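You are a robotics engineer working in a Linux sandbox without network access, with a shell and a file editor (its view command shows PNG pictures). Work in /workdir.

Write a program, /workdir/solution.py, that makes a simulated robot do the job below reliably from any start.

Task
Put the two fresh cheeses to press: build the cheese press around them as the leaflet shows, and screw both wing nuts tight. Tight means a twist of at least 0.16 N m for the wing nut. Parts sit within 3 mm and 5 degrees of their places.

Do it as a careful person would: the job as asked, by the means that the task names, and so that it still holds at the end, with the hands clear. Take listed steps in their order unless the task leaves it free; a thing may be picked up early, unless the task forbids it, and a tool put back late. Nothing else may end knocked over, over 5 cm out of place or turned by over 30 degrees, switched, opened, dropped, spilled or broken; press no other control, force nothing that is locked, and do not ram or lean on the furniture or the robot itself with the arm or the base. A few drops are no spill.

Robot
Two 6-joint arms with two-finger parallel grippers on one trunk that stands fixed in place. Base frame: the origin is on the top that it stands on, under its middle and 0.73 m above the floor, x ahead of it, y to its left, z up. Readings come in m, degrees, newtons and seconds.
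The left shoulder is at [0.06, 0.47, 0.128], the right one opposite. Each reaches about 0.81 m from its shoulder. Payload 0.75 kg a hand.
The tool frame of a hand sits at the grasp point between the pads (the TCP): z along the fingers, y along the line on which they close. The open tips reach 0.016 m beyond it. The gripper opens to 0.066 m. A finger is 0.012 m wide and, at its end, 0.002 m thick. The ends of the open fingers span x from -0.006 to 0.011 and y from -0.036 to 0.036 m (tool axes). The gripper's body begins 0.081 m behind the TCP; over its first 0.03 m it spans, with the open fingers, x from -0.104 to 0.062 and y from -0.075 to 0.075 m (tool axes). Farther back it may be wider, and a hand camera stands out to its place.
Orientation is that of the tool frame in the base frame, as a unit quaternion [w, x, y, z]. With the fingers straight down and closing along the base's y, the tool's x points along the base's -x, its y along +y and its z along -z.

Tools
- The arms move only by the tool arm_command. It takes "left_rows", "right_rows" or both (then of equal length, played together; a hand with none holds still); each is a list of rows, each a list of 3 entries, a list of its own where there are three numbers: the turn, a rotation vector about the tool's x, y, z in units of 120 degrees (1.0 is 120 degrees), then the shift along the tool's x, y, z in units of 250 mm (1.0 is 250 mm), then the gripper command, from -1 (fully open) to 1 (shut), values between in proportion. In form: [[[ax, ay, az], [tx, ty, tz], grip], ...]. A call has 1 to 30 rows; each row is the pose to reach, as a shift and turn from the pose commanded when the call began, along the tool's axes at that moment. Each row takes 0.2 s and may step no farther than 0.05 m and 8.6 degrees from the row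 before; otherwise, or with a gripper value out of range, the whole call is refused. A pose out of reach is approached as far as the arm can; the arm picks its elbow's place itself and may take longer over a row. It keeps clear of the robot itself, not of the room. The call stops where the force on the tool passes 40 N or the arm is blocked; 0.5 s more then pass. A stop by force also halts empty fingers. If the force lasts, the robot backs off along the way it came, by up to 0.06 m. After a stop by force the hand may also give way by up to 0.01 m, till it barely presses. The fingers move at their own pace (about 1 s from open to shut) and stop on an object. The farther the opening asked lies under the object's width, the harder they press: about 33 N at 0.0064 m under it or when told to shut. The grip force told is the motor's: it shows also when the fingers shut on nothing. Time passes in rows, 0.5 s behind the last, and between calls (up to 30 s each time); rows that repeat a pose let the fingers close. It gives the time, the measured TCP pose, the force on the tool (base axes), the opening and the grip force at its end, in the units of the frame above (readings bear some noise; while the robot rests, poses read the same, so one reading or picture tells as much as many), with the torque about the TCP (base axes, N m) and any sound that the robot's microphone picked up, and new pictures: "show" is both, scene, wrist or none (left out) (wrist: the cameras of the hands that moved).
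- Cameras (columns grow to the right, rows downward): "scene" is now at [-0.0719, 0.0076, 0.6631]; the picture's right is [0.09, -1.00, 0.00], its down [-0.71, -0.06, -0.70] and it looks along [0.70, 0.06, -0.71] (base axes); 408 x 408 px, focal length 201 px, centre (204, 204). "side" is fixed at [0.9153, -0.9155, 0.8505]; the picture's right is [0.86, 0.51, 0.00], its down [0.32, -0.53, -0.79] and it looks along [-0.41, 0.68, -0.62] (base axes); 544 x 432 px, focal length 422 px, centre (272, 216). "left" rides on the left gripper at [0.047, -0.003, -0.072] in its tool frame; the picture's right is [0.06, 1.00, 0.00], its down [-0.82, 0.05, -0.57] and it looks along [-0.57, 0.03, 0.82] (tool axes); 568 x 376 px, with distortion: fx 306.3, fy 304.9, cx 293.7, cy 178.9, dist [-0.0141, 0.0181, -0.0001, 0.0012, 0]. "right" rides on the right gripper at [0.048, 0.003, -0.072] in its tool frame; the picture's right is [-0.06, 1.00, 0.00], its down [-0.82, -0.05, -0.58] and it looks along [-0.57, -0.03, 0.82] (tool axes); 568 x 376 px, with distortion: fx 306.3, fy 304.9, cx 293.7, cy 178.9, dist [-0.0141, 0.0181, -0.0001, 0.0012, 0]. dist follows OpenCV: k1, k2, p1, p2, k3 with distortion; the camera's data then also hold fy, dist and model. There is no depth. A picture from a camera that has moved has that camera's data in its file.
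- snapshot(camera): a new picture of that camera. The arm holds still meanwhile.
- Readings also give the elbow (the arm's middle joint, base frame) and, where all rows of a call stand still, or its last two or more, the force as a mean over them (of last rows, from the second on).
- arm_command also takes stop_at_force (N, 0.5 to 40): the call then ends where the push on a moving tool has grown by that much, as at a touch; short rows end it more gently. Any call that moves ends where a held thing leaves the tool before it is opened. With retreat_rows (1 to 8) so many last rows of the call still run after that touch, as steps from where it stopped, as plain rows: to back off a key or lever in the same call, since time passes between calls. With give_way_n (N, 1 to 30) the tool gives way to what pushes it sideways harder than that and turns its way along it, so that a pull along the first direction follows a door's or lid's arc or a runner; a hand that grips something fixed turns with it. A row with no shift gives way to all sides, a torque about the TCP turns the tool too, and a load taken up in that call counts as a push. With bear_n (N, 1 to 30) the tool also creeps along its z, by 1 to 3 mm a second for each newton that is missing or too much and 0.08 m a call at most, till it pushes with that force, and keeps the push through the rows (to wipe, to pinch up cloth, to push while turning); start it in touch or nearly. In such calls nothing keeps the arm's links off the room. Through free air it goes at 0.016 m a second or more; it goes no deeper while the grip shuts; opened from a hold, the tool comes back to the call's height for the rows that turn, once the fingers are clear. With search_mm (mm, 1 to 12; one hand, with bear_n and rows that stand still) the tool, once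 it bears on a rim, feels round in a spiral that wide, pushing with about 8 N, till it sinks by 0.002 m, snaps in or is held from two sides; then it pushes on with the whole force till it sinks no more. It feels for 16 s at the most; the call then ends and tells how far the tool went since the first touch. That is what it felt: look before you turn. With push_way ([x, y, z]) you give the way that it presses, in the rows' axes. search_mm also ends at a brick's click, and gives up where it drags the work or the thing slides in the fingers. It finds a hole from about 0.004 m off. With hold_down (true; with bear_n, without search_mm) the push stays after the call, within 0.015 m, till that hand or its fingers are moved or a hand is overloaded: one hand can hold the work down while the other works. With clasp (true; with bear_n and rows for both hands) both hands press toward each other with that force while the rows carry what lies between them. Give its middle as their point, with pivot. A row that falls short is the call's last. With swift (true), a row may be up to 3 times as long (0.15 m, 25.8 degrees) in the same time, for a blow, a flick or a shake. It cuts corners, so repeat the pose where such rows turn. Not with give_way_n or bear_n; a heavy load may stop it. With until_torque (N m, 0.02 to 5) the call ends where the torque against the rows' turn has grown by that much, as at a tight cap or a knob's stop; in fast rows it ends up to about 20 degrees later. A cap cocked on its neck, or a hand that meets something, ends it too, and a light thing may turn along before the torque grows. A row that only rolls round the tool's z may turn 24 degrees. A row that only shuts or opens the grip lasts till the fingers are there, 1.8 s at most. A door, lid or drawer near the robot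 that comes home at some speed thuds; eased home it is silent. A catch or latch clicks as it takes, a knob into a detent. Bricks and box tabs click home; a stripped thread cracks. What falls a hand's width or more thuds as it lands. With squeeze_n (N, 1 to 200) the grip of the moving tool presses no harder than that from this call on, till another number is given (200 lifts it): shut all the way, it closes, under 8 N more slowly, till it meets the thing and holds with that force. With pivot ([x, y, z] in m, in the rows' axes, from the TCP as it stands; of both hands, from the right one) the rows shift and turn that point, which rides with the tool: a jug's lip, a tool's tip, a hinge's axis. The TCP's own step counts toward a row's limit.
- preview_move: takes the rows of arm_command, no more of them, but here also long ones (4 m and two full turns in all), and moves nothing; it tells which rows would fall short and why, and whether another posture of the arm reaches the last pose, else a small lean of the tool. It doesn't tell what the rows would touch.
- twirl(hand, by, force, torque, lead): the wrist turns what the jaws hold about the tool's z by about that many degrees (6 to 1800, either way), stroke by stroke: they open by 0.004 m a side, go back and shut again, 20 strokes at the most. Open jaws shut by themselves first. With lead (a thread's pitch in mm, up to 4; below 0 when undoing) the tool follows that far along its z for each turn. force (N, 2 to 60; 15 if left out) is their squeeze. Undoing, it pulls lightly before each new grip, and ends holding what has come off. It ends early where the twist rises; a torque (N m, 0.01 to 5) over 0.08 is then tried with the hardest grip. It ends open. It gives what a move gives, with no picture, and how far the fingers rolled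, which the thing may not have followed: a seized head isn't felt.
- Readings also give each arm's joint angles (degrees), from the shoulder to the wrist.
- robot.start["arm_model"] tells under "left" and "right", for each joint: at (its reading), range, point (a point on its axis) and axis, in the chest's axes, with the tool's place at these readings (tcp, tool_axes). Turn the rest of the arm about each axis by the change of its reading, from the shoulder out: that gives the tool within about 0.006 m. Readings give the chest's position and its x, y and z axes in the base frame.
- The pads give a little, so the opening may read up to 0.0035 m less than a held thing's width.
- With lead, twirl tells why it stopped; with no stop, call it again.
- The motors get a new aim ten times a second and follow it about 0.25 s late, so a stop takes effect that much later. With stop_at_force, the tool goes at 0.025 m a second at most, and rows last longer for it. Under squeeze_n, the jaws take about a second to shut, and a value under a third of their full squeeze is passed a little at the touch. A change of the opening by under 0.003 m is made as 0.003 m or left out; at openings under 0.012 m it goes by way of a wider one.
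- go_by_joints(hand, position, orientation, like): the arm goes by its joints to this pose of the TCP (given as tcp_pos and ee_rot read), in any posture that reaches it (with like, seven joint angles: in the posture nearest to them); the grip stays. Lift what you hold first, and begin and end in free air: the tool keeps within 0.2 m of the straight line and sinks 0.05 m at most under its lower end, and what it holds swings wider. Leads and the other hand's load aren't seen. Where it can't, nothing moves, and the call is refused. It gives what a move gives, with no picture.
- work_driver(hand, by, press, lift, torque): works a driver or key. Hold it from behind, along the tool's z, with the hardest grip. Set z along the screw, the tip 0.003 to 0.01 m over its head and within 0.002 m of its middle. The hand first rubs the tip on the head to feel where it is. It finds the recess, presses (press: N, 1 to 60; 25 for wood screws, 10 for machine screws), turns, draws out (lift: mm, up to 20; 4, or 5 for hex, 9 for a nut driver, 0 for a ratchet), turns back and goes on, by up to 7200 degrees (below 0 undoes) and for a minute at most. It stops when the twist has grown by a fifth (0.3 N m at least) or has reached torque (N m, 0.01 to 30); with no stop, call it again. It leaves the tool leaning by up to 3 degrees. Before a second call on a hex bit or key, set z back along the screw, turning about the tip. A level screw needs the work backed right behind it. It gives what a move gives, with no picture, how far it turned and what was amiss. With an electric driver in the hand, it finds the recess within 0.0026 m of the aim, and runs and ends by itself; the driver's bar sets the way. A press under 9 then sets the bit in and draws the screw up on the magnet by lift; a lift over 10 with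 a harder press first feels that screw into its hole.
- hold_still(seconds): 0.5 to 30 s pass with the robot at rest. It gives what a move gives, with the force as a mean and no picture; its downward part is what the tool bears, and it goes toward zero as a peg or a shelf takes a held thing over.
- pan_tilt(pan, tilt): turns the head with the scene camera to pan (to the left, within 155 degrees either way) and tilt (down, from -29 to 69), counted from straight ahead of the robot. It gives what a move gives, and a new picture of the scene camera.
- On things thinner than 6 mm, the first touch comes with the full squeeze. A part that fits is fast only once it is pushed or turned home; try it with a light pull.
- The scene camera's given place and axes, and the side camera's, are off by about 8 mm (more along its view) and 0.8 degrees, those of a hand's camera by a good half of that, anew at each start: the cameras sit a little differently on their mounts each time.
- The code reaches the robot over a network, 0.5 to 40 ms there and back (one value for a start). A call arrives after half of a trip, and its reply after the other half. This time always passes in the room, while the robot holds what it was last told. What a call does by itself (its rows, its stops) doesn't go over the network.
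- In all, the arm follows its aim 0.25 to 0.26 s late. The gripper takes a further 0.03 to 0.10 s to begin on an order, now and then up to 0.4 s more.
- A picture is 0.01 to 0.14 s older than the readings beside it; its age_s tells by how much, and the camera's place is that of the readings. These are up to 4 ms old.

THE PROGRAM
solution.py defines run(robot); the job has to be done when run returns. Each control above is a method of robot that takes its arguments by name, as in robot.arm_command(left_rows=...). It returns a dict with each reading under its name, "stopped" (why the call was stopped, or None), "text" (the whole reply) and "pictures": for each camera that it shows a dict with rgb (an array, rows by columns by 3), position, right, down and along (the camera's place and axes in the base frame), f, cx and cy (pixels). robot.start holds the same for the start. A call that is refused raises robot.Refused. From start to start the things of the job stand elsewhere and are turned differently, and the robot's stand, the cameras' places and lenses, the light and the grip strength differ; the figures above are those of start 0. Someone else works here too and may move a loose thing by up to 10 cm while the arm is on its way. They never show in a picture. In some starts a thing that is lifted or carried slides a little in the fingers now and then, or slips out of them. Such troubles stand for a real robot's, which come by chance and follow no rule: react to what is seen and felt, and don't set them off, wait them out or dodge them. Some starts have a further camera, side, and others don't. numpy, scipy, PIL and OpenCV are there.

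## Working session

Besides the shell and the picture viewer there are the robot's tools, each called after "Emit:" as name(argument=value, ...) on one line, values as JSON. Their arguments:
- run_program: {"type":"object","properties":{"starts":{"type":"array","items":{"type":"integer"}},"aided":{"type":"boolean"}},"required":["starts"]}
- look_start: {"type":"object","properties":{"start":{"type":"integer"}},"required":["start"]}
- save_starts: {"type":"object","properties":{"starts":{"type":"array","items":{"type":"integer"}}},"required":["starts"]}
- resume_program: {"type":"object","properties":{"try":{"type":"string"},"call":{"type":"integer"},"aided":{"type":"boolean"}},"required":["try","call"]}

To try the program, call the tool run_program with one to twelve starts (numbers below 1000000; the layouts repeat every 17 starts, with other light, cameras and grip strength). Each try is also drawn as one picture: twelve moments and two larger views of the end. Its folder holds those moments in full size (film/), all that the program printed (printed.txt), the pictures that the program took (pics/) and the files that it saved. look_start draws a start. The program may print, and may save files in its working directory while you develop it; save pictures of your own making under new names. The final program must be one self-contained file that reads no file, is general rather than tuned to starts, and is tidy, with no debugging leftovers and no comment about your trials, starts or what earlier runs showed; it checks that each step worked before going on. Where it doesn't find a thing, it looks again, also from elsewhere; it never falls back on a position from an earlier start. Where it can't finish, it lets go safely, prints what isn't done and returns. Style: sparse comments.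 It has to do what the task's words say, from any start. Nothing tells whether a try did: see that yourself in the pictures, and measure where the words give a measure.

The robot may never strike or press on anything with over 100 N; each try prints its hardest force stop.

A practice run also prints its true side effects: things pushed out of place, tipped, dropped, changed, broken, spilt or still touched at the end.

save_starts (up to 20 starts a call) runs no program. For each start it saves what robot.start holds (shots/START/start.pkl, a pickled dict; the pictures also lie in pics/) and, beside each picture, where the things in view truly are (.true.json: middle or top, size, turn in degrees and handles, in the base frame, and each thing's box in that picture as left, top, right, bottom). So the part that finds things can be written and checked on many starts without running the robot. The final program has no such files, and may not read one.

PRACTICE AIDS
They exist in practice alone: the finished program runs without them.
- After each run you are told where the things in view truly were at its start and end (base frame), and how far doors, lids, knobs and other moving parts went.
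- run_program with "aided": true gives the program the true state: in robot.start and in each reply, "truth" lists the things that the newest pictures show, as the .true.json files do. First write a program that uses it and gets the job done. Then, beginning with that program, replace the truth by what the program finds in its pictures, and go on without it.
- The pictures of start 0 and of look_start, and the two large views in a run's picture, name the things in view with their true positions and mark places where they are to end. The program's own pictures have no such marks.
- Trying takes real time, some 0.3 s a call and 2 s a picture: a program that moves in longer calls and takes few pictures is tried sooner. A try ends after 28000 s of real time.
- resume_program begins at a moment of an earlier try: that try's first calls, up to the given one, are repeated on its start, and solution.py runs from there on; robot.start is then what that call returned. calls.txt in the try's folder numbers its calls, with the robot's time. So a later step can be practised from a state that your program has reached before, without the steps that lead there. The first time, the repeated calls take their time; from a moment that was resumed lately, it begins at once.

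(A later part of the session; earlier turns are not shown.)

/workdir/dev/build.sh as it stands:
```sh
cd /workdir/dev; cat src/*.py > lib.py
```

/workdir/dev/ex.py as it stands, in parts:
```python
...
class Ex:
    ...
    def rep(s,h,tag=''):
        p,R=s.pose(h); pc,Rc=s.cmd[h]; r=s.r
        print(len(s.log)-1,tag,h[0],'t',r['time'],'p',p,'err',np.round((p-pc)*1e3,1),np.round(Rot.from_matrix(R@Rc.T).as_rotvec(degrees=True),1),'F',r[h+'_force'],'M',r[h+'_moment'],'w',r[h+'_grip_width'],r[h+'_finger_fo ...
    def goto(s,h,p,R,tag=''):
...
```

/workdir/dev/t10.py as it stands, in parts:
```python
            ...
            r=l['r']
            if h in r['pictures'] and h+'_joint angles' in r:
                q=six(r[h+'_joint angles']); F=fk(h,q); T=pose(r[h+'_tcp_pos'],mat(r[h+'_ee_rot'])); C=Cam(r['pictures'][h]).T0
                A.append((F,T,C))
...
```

View /workdir/dev/m.png

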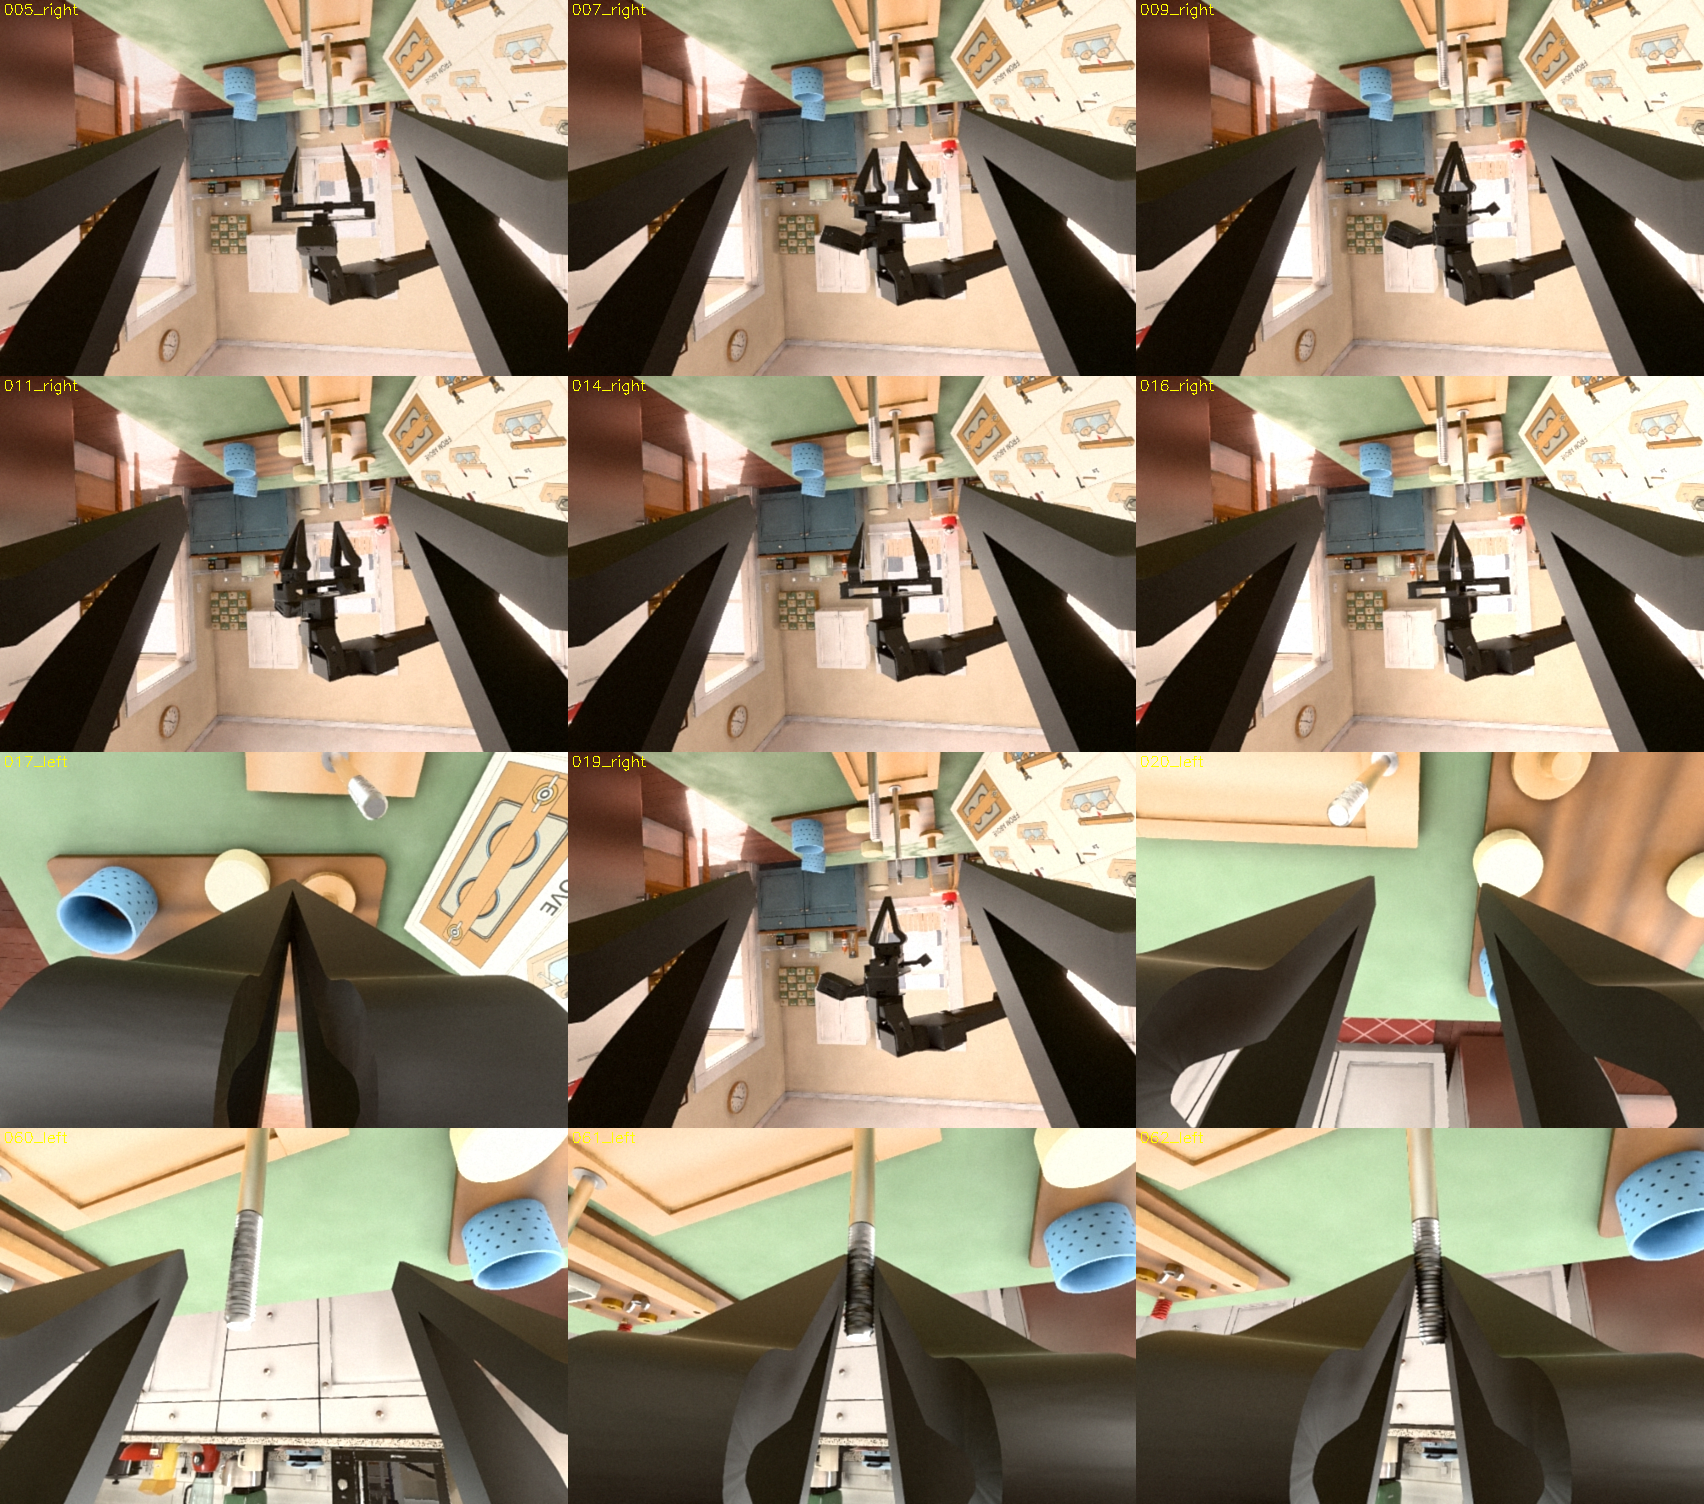

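```bash
cd /workdir/dev; cat > src/a_geom.py <<'E'
"""Builds the cheese press around the two cheeses and tightens its wing nuts.

Every part has a small solid model that is fitted to the edges in the hand cameras' pictures.
One Kalman filter holds the poses of the parts together with the errors of both arms and their
cameras, so each picture also calibrates the robot. Lengths are in metres, angles in degrees.
"""
from functools import cached_property
from itertools import product

import cv2
import numpy as np
from scipy.linalg import block_diag
from scipy.spatial import ConvexHull
from scipy.spatial.transform import Rotation

MM = 0.001
X, Y, Z = np.eye(3)


class Trouble(Exception):
    """A step did not work."""


# ---------------------------------------------------------------- geometry

def unit(v):
    return v / (np.linalg.norm(v, axis=-1, keepdims=True) + 1e-12)


def norm(v):
    return float(np.linalg.norm(v))


def turn(rotation):
    return cv2.Rodrigues(np.radians(np.asarray(rotation, float)))[0]


def rotvec(R):
    return Rotation.from_matrix(R).as_rotvec(degrees=True)


def pose(p=(0, 0, 0), R=np.eye(3)):
    T = np.eye(4)
    T[:3, :3], T[:3, 3] = R, p
    return T


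def flat(x, y, z=0.0, yaw=0.0):
    return pose((x, y, z), turn(Z * yaw))


def inv(T):
    return pose(-T[:3, :3].T @ T[:3, 3], T[:3, :3].T)


def apply(T, points):
    return np.asarray(points) @ T[:3, :3].T + T[:3, 3]


def shifted(T, shift):
    return pose(T[:3, 3] + shift, T[:3, :3])


def turned(T, rotation, about):
    R = turn(rotation)
    return pose(about + R @ (T[:3, 3] - about), R @ T[:3, :3])


def nudged(T, step):
    """T after a step of three shifts (mm) and three turns about its own origin."""
    return pose(T[:3, 3] + step[:3] * MM, turn(step[3:]) @ T[:3, :3])


def step_to(A, B):
    return np.r_[(B[:3, 3] - A[:3, 3]) / MM, rotvec(B[:3, :3] @ A[:3, :3].T)]


def angle(a, b):
    return float(np.degrees(np.arccos(np.clip(unit(a) @ unit(b), -1, 1))))


def heading(v):
    return float(np.degrees(np.arctan2(v[1], v[0])))


def wrap(a, period=360.0):
    return (a + period / 2) % period - period / 2


def turn_onto(a, b):
    return unit(np.cross(a, b)) * angle(a, b)


E
cat > src/d_arm.py <<'E'
# ---------------------------------------------------------------- arms

SHOULDERS = {"left": np.array([0.06, 0.47, 0.128]), "right": np.array([0.06, -0.47, 0.128])}
JOINT_SIGNS = {"left": np.array([-1, 1, 1, -1, 1, -1]), "right": np.ones(6)}
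JOINT_LOW = np.array([-100, -95, 28, -160, 12, -165])
JOINT_HIGH = np.array([100, 66, 160, 160, 121, 165])
UPPER_ARM, FOREARM, HAND = np.array([0.05955, 0, 0.3]), 0.3, 0.1997
FULL_OPENING = 0.066
# Errors of an arm: its stand (6), its joints after the first (5) and its camera's mount (6).
ARM_DOUBT = np.r_[5, 5, 3, 0.4, 0.4, 0.7, 0.5, 0.5, 2, 2, 2, 3, 3, 8, 0.5, 0.5, 0.5]


def links(q):
    """Elbow, wrist and tool pose as seen from the shoulder."""
    R = turn(Z * q[0]) @ turn(Y * q[1])
    elbow = R @ UPPER_ARM
    R = R @ turn(Y * (q[2] - 90))
    wrist = elbow + FOREARM * R[:, 0]
    R = R @ turn(X * q[3]) @ turn(Y * q[4]) @ turn(X * q[5]) @ turn(Y * 90)
    return elbow, wrist, pose(wrist + HAND * R[:, 2], R)


def joints(T):
    """The elbow-up posture for a tool pose seen from the shoulder, or None."""
    wrist = T[:3, 3] - HAND * T[:3, 2]
    a, b, c = norm(UPPER_ARM), FOREARM, norm(wrist)
    if c >= a + b:
        return None
    kink, lift, inner = np.degrees([np.arctan2(UPPER_ARM[0], UPPER_ARM[2]),
                                    np.arccos((a * a + c * c - b * b) / (2 * a * c)),
                                    np.arccos((a * a + b * b - c * c) / (2 * a * b))])
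    q = [heading(wrist), angle(wrist, Z) - lift - kink, 180 - inner + kink]
    W = (turn(Z * q[0]) @ turn(Y * (q[1] + q[2] - 90))).T @ T[:3, :3] @ turn(Y * -90)
    return np.r_[q, np.degrees([np.arctan2(W[1, 0], -W[2, 0]), np.arccos(np.clip(W[0, 0], -1, 1)),
                                np.arctan2(W[0, 1], W[0, 2])])]


def sag(q):
    upper, fore = np.sin(np.radians([q[1] + 11, q[1] + q[2]]))
    return np.array([0, 1.1 * upper + 0.45 * fore, 0.55 * fore, 0, 0, 0])


class Arm:
    """One arm: its calibration, and commands that make up for sag and joint friction."""

    def __init__(self, side, start):
        self.side, self.shoulder = side, SHOULDERS[side]
        self.errors = np.zeros(len(ARM_DOUBT))
        self.read(start)
        self.mount = inv(self.tool()) @ camera_pose(start["pictures"][side])
        self.aim, self.way, self.opening = self.q, np.zeros(6), FULL_OPENING
        # Per joint: what sag() misses, and half the width of the friction's dead band.
        self.lag = np.c_[np.zeros(6), [0.28, 0.65, 0.45, 0.2, 0.1, 0.35]]
        self.lag_cov = np.tile(np.diag([0.2, 0.12]) ** 2, (6, 1, 1))

    def read(self, reply):
        """Takes the posture that best agrees with both the joint and the tool readings."""
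        q = JOINT_SIGNS[self.side] * np.delete(reply[self.side + "_joint angles"], 2)
        R = Rotation.from_quat(np.roll(reply[self.side + "_ee_rot"], -1)).as_matrix()
        T = links(q)[2]
        noise = np.repeat([0.12, 0.06], 3)
        J = np.array([step_to(T, links(q + dq)[2]) / noise for dq in np.eye(6) * 0.05]).T
        miss = step_to(T, pose(reply[self.side + "_tcp_pos"] - self.shoulder, R)) / noise
        self.q = q + 0.05 * np.linalg.solve(J.T @ J + np.eye(6), J.T @ miss)
        self.width = reply[self.side + "_grip_width"]

    def nudge(self, step):
        self.errors = self.errors + step

    def stand(self):
        return nudged(pose(self.shoulder), self.errors[:6])

    def tool(self, q=None):
        return self.stand() @ links((self.q if q is None else q) + np.r_[0, self.errors[6:11]])[2]

    def camera(self, q=None):
        return self.tool(q) @ nudged(self.mount, self.errors[11:])

    def solve(self, T):
        q = joints(inv(self.stand()) @ T)
        if q is None or (q < JOINT_LOW).any() or (q > JOINT_HIGH).any():
            return None
        return q - np.r_[0, self.errors[6:11]]

    def aims(self, path):
        """The commands that lead the joints through the postures of a path."""
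        aims, last = [], self.q
        for q in path:
            moves = np.abs(q - last) > 0.025
            self.way = np.where(moves, np.sign(q - last), self.way)
            last = np.where(moves, q, last)
            aims.append(q - sag(q) - self.lag[:, 0] + self.way * self.lag[:, 1])
        return aims

    def rows(self, aims):
        origin, self.aim = inv(links(self.aim)[2]), aims[-1]
        grip = float(np.clip(1 - 2 * self.opening / FULL_OPENING, -1, 1))
        return [[(rotvec(T[:3, :3]) / 120).tolist(), (T[:3, 3] / 0.25).tolist(), grip]
                for T in (origin @ links(aim)[2] for aim in aims)]

    def learn_lag(self, before, goal):
        """Learns from where a move through free air has left the joints."""
        travel = min(norm(self.q - before), 30)
        self.lag_cov = self.lag_cov + np.diag([2e-4 + 4e-4 * travel, 2e-5 + 5e-5 * travel])
        for j in np.flatnonzero(np.abs(goal - before) > 0.025):
            h = np.array([1, -self.way[j]])
            spread = self.lag_cov[j] @ h
            gain = spread / (h @ spread + 0.02 ** 2)
            self.lag[j] += gain * ((self.q - self.aim - sag(self.q))[j] - h @ self.lag[j])
            self.lag_cov[j] -= np.outer(gain, spread)


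E
cat > src/e_view.py <<'E'
def camera_pose(picture):
    axes = np.c_[picture["right"], picture["down"], picture["along"]]
    return pose(picture["position"], Rotation.from_matrix(axes).as_matrix())


E
bash build.sh
cat > rec.py <<'E'
import pickle,numpy as np
np.set_printoptions(suppress=True,linewidth=200,precision=2)
class Rec:
    """logging wrapper round the robot"""
    def __init__(s,robot):
        s.robot=robot; s.start=robot.start; s.Refused=robot.Refused; s.log=[dict(kind='start',kw={},r=robot.start)]; s.tag=''
    def __getattr__(s,name):
        def call(**kw):
            r=getattr(s.robot,name)(**kw); s.log.append(dict(kind=name,kw=kw,r=r,tag=s.tag))
            extra=[l for l in r['text'].split('\n') if not l.startswith(('time','left_','right_','chest','head pan')) and 'joints allow' not in l and l!='taken']
            if extra or r['stopped']: print('   !',len(s.log)-1,r['stopped'],extra)
            return r
        return call
    def save(s,**k): pickle.dump(dict(log=s.log,**k),open('log.pkl','wb'))
E
cat > ../solution.py <<'E'
import sys; sys.path.insert(0,'/workdir/dev')
from lib import *
from rec import Rec
def run(robot):
    R=Rec(robot); arms=[Arm(s,R.start) for s in('left','right')]; D=[]
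    rng=np.random.default_rng(1)
    for a in arms:
        q=np.array([0,-10,95,0,95,0.]); T=shifted(links(q)[2],a.shoulder); a.aim=q
        r=R.go_by_joints(hand=a.side,position=T[:3,3].tolist(),orientation=np.roll(Rotation.from_matrix(T[:3,:3]).as_quat(),1).tolist(),like=np.insert(q*JOINT_SIGNS[a.side],2,0).tolist())
        for b in arms: b.read(r)
    def go(Ts,speed,tag,hold=1):
        qs=[a.solve(T) for a,T in zip(arms,Ts)]
        d=max(max(np.abs(step_to(a.tool(),T)*[1,1,1,4,4,4]).max(),np.abs(q-a.q).max()*4) for a,T,q in zip(arms,Ts,qs))
        n=min(int(d*1.5/speed)+2,26); t=np.arange(1,n+1)/n; t=t*t*(3-2*t); t=np.r_[t,[1]*hold]
        before=[a.q for a in arms]; way0=[a.way.copy() for a in arms]
        r=R.arm_command(**{a.side+'_rows':a.rows(a.aims([a.q+(q-a.q)*k for k in t])) for a,q in zip(arms,qs)})
        for a,q,b,T,w in zip(arms,qs,before,Ts,way0):
            a.read(r); D.append(dict(side=a.side,tag=tag,goal=q,before=b,q=a.q,aim=a.aim,way=a.way.copy(),way0=w,lag=a.lag.copy(),err=step_to(T,a.tool()),t=r['time'],F=r[a.side+'_force']))
            a.learn_lag(b,q)
    def mirror(T,a):
        M=np.diag([1,-1,1,1.]); return T if a.side=='right' else M@T@M
    for k in range(14):
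        while True:
            az=rng.uniform(-5,25); rad=rng.uniform(.36,.62); lean=rng.choice([0,0,20,40]); 
            T=pose(SHOULDERS['right']*[1,1,0]+turn(Z*az)@[rad,0,rng.uniform(.13,.2)],turn(Z*az)@turn(Y*(180-lean))@turn(Z*rng.uniform(-90,90)*(1 if lean==0 else .2)))
            if all(arms[1].solve(shifted(T,Z*dz)) is not None for dz in(-.03,.02)): break
        go([mirror(T,a) for a in arms],25,'big')
        for i in range(3): go([mirror(T,a) for a in arms],5,f'fix{i}')
        T=shifted(T,-Z*.012); go([mirror(T,a) for a in arms],4,'down')
        T=shifted(T,-Z*.008); go([mirror(T,a) for a in arms],4,'down2')
        T=shifted(T,np.r_[rng.normal(0,.001,2),0]); go([mirror(T,a) for a in arms],4,'side'); go([mirror(T,a) for a in arms],4,'side2')
        T=shifted(T,-Z*.005); go([mirror(T,a) for a in arms],4,'down3')
        if k%4==0:
            r=R.hold_still(seconds=5)
            for a in arms: T0=a.tool(); a.read(r); print('creep',step_to(T0,a.tool()))
    R.save(D=D)
    for tag in dict.fromkeys(d['tag'] for d in D):
        E=np.array([d['err'] for d in D if d['tag']==tag]); Q=np.array([d['q']-d['goal'] for d in D if d['tag']==tag]); print(tag,np.sqrt((E**2).mean(0)),np.abs(E[:,:3]).max(0),np.sqrt((Q**2).mean(0)))
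    for a in arms: print(a.lag.T)
E
```

```text
(no output)
```

Emit:
run_program(starts=[7,11], aided=true)

```text
start 7: the program ran to its end; ended at 226 s after 132 calls; force stops 0; side effects: none; picture: runs/008_start7/film.png
truly, at the start (base frame, m): cheese press base middle [0.429, 0.048, 0.08], turned 91.0 degrees; whey pan middle [0.47, -0.295, 0.019], turned -180.0 degrees; press bar middle [0.525, -0.17, 0.019], turned -180.0 degrees; cheese hoop middle [0.606, 0.275, 0.034], turned -162.0 degrees; fresh cheese middle [0.496, 0.247, 0.025], turned 63.0 degrees; cheese follower middle [0.42, 0.264, 0.028], turned 94.0 degrees; press spring middle [0.665, -0.367, 0.025], turned -144.0 degrees; spring collar middle [0.645, -0.29, 0.015], turned 90.0 degrees; cheese hoop middle [0.664, 0.468, 0.03], turned -175.0 degrees; fresh cheese middle [0.504, 0.424, 0.025], turned -20.0 degrees; cheese follower middle [0.369, 0.406, 0.028], turned -17.0 degrees; press spring middle [0.542, -0.4, 0.009], turned 178.0 degrees; spring collar middle [0.593, -0.29, 0.015], turned 90.0 degrees; wing nut middle [0.472, -0.375, 0.009], turned -156.0 degrees; wing nut middle [0.593, -0.238, 0.021], turned 90.0 degrees; leaflet middle [0.208, 0.105, 0.133], turned 81.0 degrees
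truly, at the end (base frame, m): cheese press base middle [0.429, 0.048, 0.08], turned 91.0 degrees; whey pan middle [0.47, -0.295, 0.019], turned -180.0 degrees; press bar middle [0.525, -0.17, 0.019], turned -180.0 degrees; cheese hoop middle [0.606, 0.275, 0.034], turned -162.0 degrees; fresh cheese middle [0.496, 0.247, 0.025], turned 63.0 degrees; cheese follower middle [0.42, 0.264, 0.028], turned 94.0 degrees; press spring middle [0.665, -0.367, 0.025], turned -144.0 degrees; spring collar middle [0.645, -0.29, 0.015], turned 90.0 degrees; cheese hoop middle [0.664, 0.468, 0.03], turned -175.0 degrees; fresh cheese middle [0.504, 0.424, 0.025], turned -20.0 degrees; cheese follower middle [0.369, 0.406, 0.028], turned -17.0 degrees; press spring middle [0.542, -0.4, 0.009], turned 178.0 degrees; spring collar middle [0.593, -0.29, 0.015], turned 90.0 degrees; wing nut middle [0.472, -0.375, 0.009], turned -156.0 degrees; wing nut middle [0.593, -0.238, 0.021], turned 90.0 degrees; cheese hoop board middle [0.512, 0.351, 0.005], turned 94.0 degrees
creep [-0.44 -0.3  -1.66  0.02  0.24 -0.06]
creep [-0.66  0.05 -1.58  0.    0.17  0.02]
creep [-0.27  0.42 -1.69  0.04  0.18  0.04]
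creep [-0.31  0.18 -1.74 -0.06  0.12  0.04]
creep [-0.46 -0.09  0.22  0.    0.03 -0.02]
creep [-0.28 -0.46  0.4  -0.01  0.01 -0.02]
creep [-0.36  0.27 -1.48 -0.05  0.18  0.07]
creep [-0.49 -0.67 -1.62  0.21  0.1  -0.2 ]
big [0.68 0.83 1.92 0.27 0.38 0.27] [1.39 2.51 3.76] [0.11 0.26 0.27 0.33 0.33 0.37]
fix0 [0.76 0.87 1.34 0.3  0.27 0.19] [2.   2.86 3.19] [0.1  0.15 0.21 0.32 0.22 0.29]
fix1 [0.67 0.68 1.41 0.25 0.26 0.22] [1.6  1.86 4.04] [0.11 0.17 0.18 0.34 0.2  0.3 ]
fix2 [0.69 0.78 1.02 0.22 0.26 0.22] [1.32 1.9  1.82] [0.08 0.12 0.17 0.29 0.23 0.29]
down [0.69 0.83 1.23 0.25 0.2  0.2 ] [2.   2.03 2.63] [0.1  0.17 0.24 0.32 0.25 0.31]
down2 [0.45 0.8  1.1  0.22 0.15 0.16] [1.07 2.32 4.08] [0.09 0.07 0.23 0.29 0.24 0.26]
side [0.62 0.71 1.2  0.22 0.2  0.21] [1.88 2.24 3.38] [0.1  0.08 0.19 0.35 0.25 0.36]
side2 [0.53 0.79 0.97 0.21 0.2  0.16] [1.45 1.99 2.93] [0.08 0.07 0.22 0.34 0.19 0.32]
down3 [0.43 0.62 0.99 0.2  0.14 0.16] [0.83 1.95 2.45] [0.1  0.1  0.28 0.33 0.27 0.35]
[[-0.01  0.1  -0.01  0.06  0.17  0.01]
 [ 0.24  0.67  0.48  0.09  0.1   0.29]]
[[-0.12  0.03  0.05  0.09  0.16 -0.01]
 [ 0.28  0.65  0.43  0.08  0.02  0.28]]

start 11: the program ran to its end; ended at 228 s after 132 calls; force stops 0; side effects: none; picture: runs/008_start11/film.png
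truly, at the start (base frame, m): cheese press base middle [0.494, -0.031, 0.08], turned 174.0 degrees; whey pan middle [0.47, -0.395, 0.019], turned -180.0 degrees; press bar middle [0.521, -0.238, 0.019], turned -17.0 degrees; cheese hoop middle [0.646, 0.196, 0.034], turned 128.0 degrees; fresh cheese middle [0.516, 0.207, 0.025], turned 137.0 degrees; cheese follower middle [0.44, 0.153, 0.028], turned 167.0 degrees; press spring middle [0.639, -0.314, 0.025], turned -145.0 degrees; spring collar middle [0.616, -0.484, 0.005], turned -43.0 degrees; cheese hoop middle [0.626, 0.35, 0.034], turned -5.0 degrees; fresh cheese middle [0.399, 0.35, 0.025], turned -180.0 degrees; cheese follower middle [0.355, 0.273, 0.024], turned -1.0 degrees; press spring middle [0.465, -0.495, 0.009], turned 0.0 degrees; spring collar middle [0.39, -0.316, 0.015], turned 119.0 degrees; wing nut middle [0.626, -0.397, 0.018], turned 135.0 degrees; wing nut middle [0.593, -0.338, 0.021], turned 90.0 degrees; leaflet middle [0.179, -0.071, 0.133], turned 90.0 degrees
truly, at the end (base frame, m): cheese press base middle [0.494, -0.031, 0.08], turned 174.0 degrees; whey pan middle [0.47, -0.395, 0.019], turned -180.0 degrees; press bar middle [0.521, -0.238, 0.019], turned -17.0 degrees; cheese hoop middle [0.646, 0.196, 0.034], turned 128.0 degrees; fresh cheese middle [0.516, 0.207, 0.025], turned 137.0 degrees; cheese follower middle [0.44, 0.153, 0.028], turned 167.0 degrees; press spring middle [0.639, -0.314, 0.025], turned -145.0 degrees; spring collar middle [0.616, -0.484, 0.005], turned -43.0 degrees; cheese hoop middle [0.626, 0.35, 0.034], turned -5.0 degrees; fresh cheese middle [0.399, 0.35, 0.025], turned -180.0 degrees; cheese follower middle [0.355, 0.273, 0.024],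 turned -1.0 degrees; press spring middle [0.465, -0.495, 0.009], turned 0.0 degrees; spring collar middle [0.39, -0.316, 0.015], turned 119.0 degrees; wing nut middle [0.626, -0.397, 0.018], turned 135.0 degrees; wing nut middle [0.593, -0.338, 0.021], turned 90.0 degrees; press bar board middle [0.525, -0.35, 0.009], turned 90.0 degrees
creep [ 0.04  0.49 -0.37  0.02  0.03  0.04]
creep [-0.56 -0.53 -1.69  0.04  0.2  -0.08]
creep [-0.42  0.5  -1.39  0.07  0.1   0.01]
creep [-0.26 -0.56 -1.6  -0.04  0.15 -0.01]
creep [-1.34  0.7   0.29  0.31  0.22 -0.02]
creep [-0.47 -0.01  0.47 -0.01 -0.04  0.01]
creep [-0.76  0.07 -1.4  -0.01  0.22  0.02]
creep [-0.44  0.32 -1.21 -0.01  0.15  0.05]
big [1.13 1.29 1.89 0.32 0.43 0.25] [2.82 3.12 5.24] [0.18 0.27 0.35 0.32 0.41 0.39]
fix0 [0.68 1.15 1.09 0.26 0.23 0.27] [1.84 3.09 3.17] [0.13 0.16 0.3  0.32 0.29 0.36]
fix1 [0.89 0.74 1.94 0.22 0.23 0.22] [2.97 1.46 5.71] [0.08 0.19 0.29 0.31 0.27 0.34]
fix2 [0.59 0.71 1.2  0.21 0.24 0.19] [1.12 1.4  3.16] [0.1  0.17 0.25 0.29 0.27 0.31]
down [0.74 0.8  1.6  0.24 0.24 0.2 ] [1.59 1.75 3.42] [0.13 0.2  0.29 0.34 0.29 0.34]
down2 [0.6  0.93 0.92 0.24 0.17 0.16] [1.15 2.29 1.77] [0.13 0.17 0.28 0.36 0.29 0.28]
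side [0.73 0.76 1.28 0.22 0.18 0.24] [1.8  1.79 3.04] [0.12 0.12 0.18 0.31 0.25 0.38]
side2 [0.78 0.88 1.8  0.22 0.24 0.22] [1.8  3.58 5.41] [0.11 0.17 0.41 0.38 0.34 0.35]
down3 [0.78 1.04 1.32 0.22 0.19 0.22] [1.59 2.74 2.69] [0.13 0.16 0.27 0.34 0.23 0.29]
[[-0.12  0.14 -0.24 -0.02  0.15  0.04]
 [ 0.24  0.6   0.35  0.15 -0.14  0.22]]
[[ 0.01  0.21 -0.38  0.01  0.36 -0.08]
 [ 0.24  0.72  0.26  0.17 -0.    0.04]]
```

```bash
cd /workdir/dev; cat > t12.py <<'E'
from lib import *; import pickle,rec
L=pickle.load(open('../runs/008_start7/log.pkl','rb')); D=[d for d in L['D'] if d['side']=='right']
pa=D[0]['aim']
for d in D[9:45]:
    print(f"{d['tag']:6s}",'want',d['goal']-d['before'],'daim',d['aim']-pa,'did',d['q']-d['before'],'lag',d['q']-d['aim']-sag(d['q'])); pa=d['aim']
E
python t12.py | sed 's/  */ /g'
```

```text
big want [ 3.16 -8.49 1.93 -0.32 26.39 -18.87] daim [ 3.73 -8.26 5.83 -0.37 22.04 -19.05] did [ 3.06 -8.53 2.07 -0.43 25.98 -18.21] lag [-0.35 0.65 -0.3 0.06 -0.26 0.42]
fix0 want [ 0.09 0.04 -0.14 0.11 0.41 -0.66] daim [ 0.09 1.31 -1.01 -0.19 0.39 -0.64] did [ 0.15 0.15 -0.06 -0.15 0.62 -0.65] lag [-0.29 -0.5 0.65 0.1 -0.03 0.4 ]
fix1 want [-0.06 -0.11 -0.08 0.26 -0.22 -0. ] daim [-0.49 -1.28 -0.07 0.25 -0.62 -0. ] did [ 0.02 -0.16 -0.16 -0.03 -0.54 -0.14] lag [ 0.22 0.62 0.56 -0.18 0.05 0.26]
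fix2 want [-0.07 0.04 0.09 0.29 0.32 0.14] daim [-0.07 1.19 0.97 0.2 0.49 0.2 ] did [-0.12 0.05 0.13 0.11 0.4 0.03] lag [ 0.17 -0.51 -0.28 -0.27 -0.03 0.1 ]
down want [ 0.04 0.65 1.45 0.18 -2.23 0.11] daim [ 0.53 0.65 1.46 0.12 -2.35 0.11] did [ 0.33 0.83 1.26 -0.1 -2.2 0.29] lag [-0.03 -0.34 -0.47 -0.49 0.12 0.28]
down2 want [-0.29 0.31 1.12 0.29 -1.45 -0.17] daim [-0.62 0.34 1.09 0.23 -1.45 -0.38] did [-0.17 0.18 1.23 0.2 -1.49 -0.23] lag [ 0.43 -0.5 -0.33 -0.52 0.07 0.43]
side want [-0.16 0.13 -0.11 0.11 0.04 0. ] daim [-0.14 0.1 -1. 0.09 0.18 -0. ] did [-0.25 0.16 -0.06 0.31 0.12 -0.29] lag [ 0.32 -0.43 0.61 -0.3 0.01 0.14]
side2 want [ 0.09 -0.04 -0.05 -0.2 -0.08 0.29] daim [ 0.47 -1.15 -0.04 -0.24 -0.17 0.21] did [ 0.01 0.04 -0.22 -0.12 0.17 -0.02] lag [-0.14 0.75 0.43 -0.18 0.35 -0.09]
down3 want [ 0.08 0.24 0.74 -0.08 -1.14 0.31] daim [ 0.07 1.43 1.57 -0.07 -1.07 0.26] did [ 0.03 0.19 0.88 0.01 -1.29 0.01] lag [-0.18 -0.48 -0.26 -0.1 0.13 -0.34]
big want [ 4.38 -24.9 20.43 -0.11 -15.47 9.49] daim [ 4.37 -25.65 20.44 -0.09 -15.51 9.42] did [ 4.64 -24.82 20.09 -0.74 -14.93 10.3 ] lag [ 0.09 0.8 -0.63 -0.75 0.7 0.55]
fix0 want [-0.25 -0.08 0.34 0.63 -0.54 -0.81] daim [-0.66 -0.07 0.33 0.67 -0.52 -1.05] did [-0.49 -0.27 0.53 1.14 -0.77 -1.26] lag [ 0.26 0.6 -0.43 -0.27 0.46 0.33]
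fix1 want [ 0.24 0.19 -0.19 -0.51 0.23 0.45] daim [ 0.45 1.33 -1.03 -0.13 0.44 0.32] did [-0.02 0.43 -0. -0.12 -0.08 -0.02] lag [-0.21 -0.3 0.59 -0.27 -0.06 -0.01]
fix2 want [ 0.26 -0.23 -0.19 -0.39 0.31 0.47] daim [ 0.21 -1.2 -0.18 -0.32 0.29 0.39] did [ 0.39 -0.08 -0.22 -0.54 0.61 0.72] lag [-0.04 0.81 0.55 -0.49 0.26 0.33]
down want [-0.13 0.55 1.76 0.15 -2.73 -0.25] daim [-0.45 1.63 2.79 -0.04 -3.08 -0.3 ] did [-0.26 0.62 1.76 0.56 -2.74 -0.62] lag [ 0.15 -0.2 -0.47 0.11 0.59 0.01]
down2 want [ 0.13 0.46 1.11 -0.41 -1.63 0.37] daim [ 0.41 0.47 1.11 -0.04 -1.63 0.29] did [ 0.12 0.53 1.04 -0.59 -1.6 0.51] lag [-0.14 -0.15 -0.54 -0.44 0.62 0.23]
side want [-0.25 0.32 -0.31 0.51 -0.04 -0.62] daim [-0.55 0.33 -1.37 0.08 -0.03 -0.51] did [-0.29 0.33 -0.01 0.72 -0.59 -0.79] lag [ 0.12 -0.16 0.82 0.21 0.07 -0.06]
side2 want [ 0.05 -0.01 -0.29 -0.21 0.55 0.17] daim [ 0.32 -0. -0.26 0.33 0.74 -0.04] did [-0. 0.02 -0.41 -0.15 0.78 0.05] lag [-0.21 -0.13 0.67 -0.27 0.1 0.03]
down3 want [ 0.05 0.33 0.79 -0.06 -1.25 0.1 ] daim [ 0.04 0.35 1.95 -0.04 -1.41 0.08] did [ 0.22 0.39 0.7 -0.51 -0.89 0.62] lag [-0.03 -0.1 -0.58 -0.74 0.63 0.57]
big want [ 15.08 23.48 -20.03 0.11 -3.78 0.43] daim [ 15.12 23.06 -21.27 -0.58 -3.71 0.56] did [ 15.01 23.14 -20.07 -0.17 -3.98 0.2 ] lag [-0.14 -0.44 0.63 -0.33 0.36 0.21]
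fix0 want [0.07 0.34 0.03 0.28 0.2 0.23] daim [0.07 0.32 1.26 0.27 0.49 0.22] did [0.03 0.35 0.32 0.5 0.19 0.13] lag [-0.18 -0.42 -0.31 -0.1 0.06 0.12]
fix1 want [ 0.04 -0.01 -0.28 -0.22 0.01 0.1 ] daim [ 0.03 -0.01 -1.25 0.39 0.01 0.07] did [ 0.02 0.05 -0.37 0.79 0.32 -0.02] lag [-0.19 -0.36 0.58 0.3 0.37 0.03]
fix2 want [ 0.02 -0.06 0.09 -1.01 -0.31 0.12] daim [ 0.02 -1.07 1.01 -0.95 -0.3 0.09] did [ 0.01 0.01 -0.03 -1.32 -0.14 0.1 ] lag [-0.19 0.71 -0.46 -0.07 0.53 0.04]
down want [ 0.01 0.9 1.25 0.31 -2.28 0.03] daim [ 0. 2.02 1.24 0.44 -2.26 0.02] did [ 0.08 0.86 1.41 -0.19 -2.69 0.6 ] lag [-0.11 -0.45 -0.29 -0.7 0.1 0.62]
down2 want [-0.07 0.72 0.55 0.5 -0.99 -0.57] daim [-0.29 0.71 0.59 0.44 -1.06 -0.22] did [-0. 0.68 0.7 0.99 -1.2 -0.59] lag [ 0.17 -0.49 -0.17 -0.14 -0.03 0.25]
side want [ 0.03 -0.21 0.22 -0.67 0.09 0.25] daim [ 0.37 -1.37 0.26 -0.89 0.29 -0.02] did [ 0. -0.06 0.05 -0.3 0.45 -0.52] lag [-0.19 0.82 -0.37 0.44 0.13 -0.25]
side2 want [ 0.03 -0.15 0.17 -0.37 -0.37 0.77] daim [ 0.03 -0.13 0.12 -0.31 -0.32 0.63] did [-0. -0.02 0.01 0.01 0.05 0.01] lag [-0.22 0.93 -0.47 0.76 0.51 -0.88]
down3 want [ 0.03 0.32 0.58 -0.38 -1.29 0.77] daim [ 0.02 1.65 0.52 -0.23 -1.17 0.46] did [ 0.07 0.31 0.51 -0.51 -1.02 0.69] lag [-0.18 -0.42 -0.48 0.48 0.66 -0.65]
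big want [ -4.19 7.04 -23.64 0.31 16.4 -9.83] daim [ -4.55 6.88 -24.7 0.91 16.75 -10.29] did [ -4.2 6.94 -23.44 0.71 16.1 -9.4 ] lag [ 0.17 -0.52 0.73 0.27 0.02 0.23]
fix0 want [ 0.01 0.11 -0.2 -0.4 0.3 -0.42] daim [ 0.01 0.1 -0.2 -0.92 0.29 -0.41] did [-0.01 0.17 -0.39 -1.49 0.47 -0.39] lag [ 0.15 -0.45 0.53 -0.3 0.2 0.25]
fix1 want [ 0.02 -0.07 0.19 1.09 -0.17 -0.03] daim [ 0. -1.36 1.16 0.68 -0.46 -0.03] did [-0. 0. 0.29 1.01 -0.49 -0.31] lag [ 0.14 0.91 -0.34 0.04 0.16 -0.03]
fix2 want [ 0.03 -0.07 -0.1 0.08 0.32 0.27] daim [ 0.36 -0.07 -1.03 0.06 0.36 0.72] did [ 0.06 -0.08 0.04 -0.19 0.01 0.84] lag [-0.16 0.9 0.73 -0.22 -0.19 0.09]
down want [-0.03 0.55 1.37 0.27 -1.74 -0.56] daim [-0.37 1.91 2.4 0.19 -2.03 -0.57] did [-0.04 0.39 1.32 0.57 -1.61 -0.94] lag [ 0.16 -0.62 -0.35 0.16 0.23 -0.28]
down2 want [ 0.01 0.57 0.99 -0.3 -1.49 0.38] daim [ 0.01 0.54 0.98 0.06 -1.46 0.19] did [ 0.01 0.71 0.65 0.2 -0.97 0.01] lag [ 0.17 -0.46 -0.68 0.31 0.73 -0.46]
side want [ 0.02 -0.32 0.61 -0.52 -0.62 0.39] daim [ 0.02 -1.69 0.53 -0.46 -0.49 0.34] did [-0.01 -0.25 0.55 -0.47 -0.71 0.51] lag [ 0.13 0.98 -0.65 0.29 0.5 -0.28]
side2 want [ 0.03 -0.07 0.06 -0.05 0.09 -0.11] daim [ 0.33 -0.06 0.04 -0.04 0.44 -0.11] did [-0. -0.21 0.39 -0.61 -0.01 0.25] lag [-0.2 0.83 -0.31 -0.28 0.05 0.07]
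down3 want [ 0.03 0.42 0.24 0.56 -0.73 -0.36] daim [ 0.03 1.78 0.35 0.29 -1.18 -0.3 ] did [ 0.01 0.53 0.13 0.79 -0.68 -0.57] lag [-0.21 -0.43 -0.52 0.21 0.55 -0.2 ]
```

```bash
cd /workdir/dev; head -c 600 ../runs/008_start7/calls.txt; cat > ../solution.py <<'E'
import sys; sys.path.insert(0,'/workdir/dev')
from lib import *
from rec import Rec
def run(robot):
    R=Rec(robot); a=Arm('right',R.start)
    q=np.array([10,10,85,0,85,0.]); T=shifted(links(q)[2],a.shoulder); a.aim=q
    r=R.go_by_joints(hand=a.side,position=T[:3,3].tolist(),orientation=np.roll(Rotation.from_matrix(T[:3,:3]).as_quat(),1).tolist(),like=np.insert(q*JOINT_SIGNS[a.side],2,0).tolist()); a.read(r)
    def send(aims):
        r=R.arm_command(right_rows=a.rows(aims)); a.read(r); return a.q-a.aim
    e=np.eye(6)
    for name,j,st,wig in(('roll',5,.1,0),('pitch',4,.1,0),('waist',0,.03,0),('waist+wiggle',0,.03,3),('pitch+wiggle',4,.1,3),('shoulder+wiggle',1,.03,3),('elbow+wiggle',2,.04,3)):
        send([a.aim+e[j]*k for k in(1,2,3)]); q0=a.q.copy(); out=[];lag=[]
        for k in range(24):
            t=a.aim+e[j]*st
            l=send([t+e[5]*wig,t] if wig else [t]); out.append(a.q[j]-q0[j]); lag.append(l)
        print(name,np.array(out),np.std(lag,0))
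    R.save()
E
```

```text
1 1.8 s go_by_joints
2 3.5 s go_by_joints
3 7.6 s arm_command
4 8.7 s arm_command
5 9.8 s arm_command
6 10.9 s arm_command
7 12.9 s arm_command
8 14.6 s arm_command
9 15.7 s arm_command
10 17.0 s arm_command
11 18.4 s arm_command
12 23.9 s hold_still
13 26.2 s arm_command
14 27.3 s arm_command
15 28.4 s arm_command
16 29.6 s arm_command
17 31.5 s arm_command
18 33.2 s arm_command
19 34.3 s arm_command
20 35.5 s arm_command
21 36.8 s arm_command
22 39.0 s arm_command
23 40.1 s arm_command
24 41.2 s arm_command
25 42.4 s arm_command
26 44.3 s arm_command
27 45.8 s arm_command
28 46.9 s arm_comma
```

Emit:
run_program(starts=[7], aided=true)

```text
start 7: the program ran to its end; ended at 150 s after 176 calls; force stops 0; side effects: none; picture: runs/009_start7/film.png
truly, at the start (base frame, m): cheese press base middle [0.429, 0.048, 0.08], turned 91.0 degrees; whey pan middle [0.47, -0.295, 0.019], turned -180.0 degrees; press bar middle [0.525, -0.17, 0.019], turned -180.0 degrees; cheese hoop middle [0.606, 0.275, 0.034], turned -162.0 degrees; fresh cheese middle [0.496, 0.247, 0.025], turned 63.0 degrees; cheese follower middle [0.42, 0.264, 0.028], turned 94.0 degrees; press spring middle [0.665, -0.367, 0.025], turned -144.0 degrees; spring collar middle [0.645, -0.29, 0.015], turned 90.0 degrees; cheese hoop middle [0.664, 0.468, 0.03], turned -175.0 degrees; fresh cheese middle [0.504, 0.424, 0.025], turned -20.0 degrees; cheese follower middle [0.369, 0.406, 0.028], turned -17.0 degrees; press spring middle [0.542, -0.4, 0.009], turned 178.0 degrees; spring collar middle [0.593, -0.29, 0.015], turned 90.0 degrees; wing nut middle [0.472, -0.375, 0.009], turned -156.0 degrees; wing nut middle [0.593, -0.238,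 0.021], turned 90.0 degrees; leaflet middle [0.208, 0.105, 0.133], turned 81.0 degrees
truly, at the end (base frame, m): cheese press base middle [0.429, 0.048, 0.08], turned 91.0 degrees; whey pan middle [0.47, -0.295, 0.019], turned -180.0 degrees; press bar middle [0.525, -0.17, 0.019], turned -180.0 degrees; cheese hoop middle [0.606, 0.275, 0.034], turned -162.0 degrees; fresh cheese middle [0.496, 0.247, 0.025], turned 63.0 degrees; cheese follower middle [0.42, 0.264, 0.028], turned 94.0 degrees; press spring middle [0.665, -0.367, 0.025], turned -144.0 degrees; spring collar middle [0.645, -0.29, 0.015], turned 90.0 degrees; cheese hoop middle [0.664, 0.468, 0.03], turned -175.0 degrees; fresh cheese middle [0.504, 0.424, 0.025], turned -20.0 degrees; cheese follower middle [0.369, 0.406, 0.028], turned -17.0 degrees; press spring middle [0.542, -0.4, 0.009], turned 178.0 degrees; spring collar middle [0.593, -0.29, 0.015], turned 90.0 degrees; wing nut middle [0.472, -0.375, 0.009], turned -156.0 degrees; wing nut middle [0.593, -0.238, 0.021], turned 90.0 degrees; leaflet middle [0.208, 0.105, 0.133], turned 81.0 degrees
roll [0.04 0.04 0.04 0.26 0.26 0.33 0.33 0.34 0.34 1.04 1.04 1.04 1.26 1.26 1.26 1.26 1.26 1.43 1.43 1.43 1.43 2.01 2.12 2.12] [0.02 0.07 0.05 0.11 0.15 0.18]
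pitch [-0.07  0.67  0.67  0.67  0.67  0.65  0.65  1.16  1.19  1.19  1.16  1.17  1.53  1.7   1.7   1.71  1.71  2.1   2.11  2.11  2.11  2.11  2.4   2.41] [0.01 0.04 0.04 0.02 0.16 0.01]
waist [-0.03 -0.02 -0.03 -0.03 -0.02 -0.02 -0.01 -0.01 -0.01  0.05  0.08  0.09  0.1   0.32  0.33  0.33  0.33  0.34  0.39  0.39  0.54  0.54  0.54  0.54] [0.07 0.01 0.04 0.07 0.08 0.03]
waist+wiggle [-0.    0.01  0.06  0.06  0.09  0.09  0.08  0.15  0.14  0.17  0.19  0.2   0.27  0.28  0.29  0.36  0.36  0.41  0.41  0.43  0.47  0.54  0.51  0.58] [0.04 0.02 0.06 0.05 0.14 0.12]
pitch+wiggle [0.1  0.22 0.26 0.43 0.52 0.61 0.88 1.06 1.03 1.25 1.15 1.25 1.42 1.6  1.74 1.84 1.95 2.14 2.1  2.12 2.12 2.15 2.46 2.54] [0.03 0.05 0.1  0.03 0.11 0.12]
shoulder+wiggle [0.32 0.46 0.46 0.46 0.52 0.62 0.71 0.73 0.72 0.75 0.77 0.78 0.95 0.96 0.95 0.95 0.96 1.14 1.11 1.12 1.15 1.15 1.17 1.19] [0.01 0.07 0.05 0.04 0.1  0.09]
elbow+wiggle [0.12 0.22 0.26 0.34 0.3  0.33 0.37 0.39 0.53 0.63 0.65 0.64 0.72 0.73 0.74 0.77 0.95 0.94 0.95 0.92 0.95 0.94 1.   1.03] [0.01 0.08 0.06 0.07 0.11 0.11]
```

```bash
cd /workdir/dev; cat > ../solution.py <<'E'
import sys; sys.path.insert(0,'/workdir/dev')
from lib import *
from rec import Rec
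def run(robot):
    R=Rec(robot); a=Arm('right',R.start)
    q=np.array([10,10,85,0,85,0.]); T=shifted(links(q)[2],a.shoulder); a.aim=q
    r=R.go_by_joints(hand=a.side,position=T[:3,3].tolist(),orientation=np.roll(Rotation.from_matrix(T[:3,:3]).as_quat(),1).tolist(),like=np.insert(q*JOINT_SIGNS[a.side],2,0).tolist()); a.read(r)
    def send(aims):
        r=R.arm_command(right_rows=a.rows(aims)); a.read(r); return a.q-a.aim
    away=np.array([1.5,-2.2,-2,2,2,2]); rng=np.random.default_rng(0)
    def show(n,L): L=np.array(L); print(n,'mean',L.mean(0),'sd',L.std(0)); print('    pitch',L[:,4],'\n    roll4',L[:,3],'\n    waist',L[:,0])
    show('same aim',[send([q]) for k in range(8)])
    show('abrupt',[send([q+away,q+away,q,q]) for k in range(10)])
    show('4 steps',[send([q+away]+[q+away*t for t in(1,.75,.5,.25,0,0)]) for k in range(10)])
    show('10 steps',[send([q+away]+[q+away*t for t in np.r_[np.linspace(1,0,11),0]]) for k in range(10)])
    for n,ts in(('abrupt',[1,1,0,0]),('4 steps',[1,1,.75,.5,.25,0,0]),('10 steps',np.r_[1,np.linspace(1,0,11),0])):
        L=[]
        for k in range(14):
            q2=q+rng.normal(0,.3,6); L.append(send([q2+away*t for t in ts]))
        show('varied '+n,L)
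    L=[]
    for k in range(14):
        q2=q+rng.normal(0,.3,6); send([q2+away]*2); T=shifted(links(q2)[2],a.shoulder); a.aim=q2
        r=R.go_by_joints(hand=a.side,position=T[:3,3].tolist(),orientation=np.roll(Rotation.from_matrix(T[:3,:3]).as_quat(),1).tolist(),like=np.insert(q2*JOINT_SIGNS[a.side],2,0).tolist()); a.read(r); L.append(a.q-a.aim)
    show('by joints',L)
    R.save()
E
```

```text
(no output)
```

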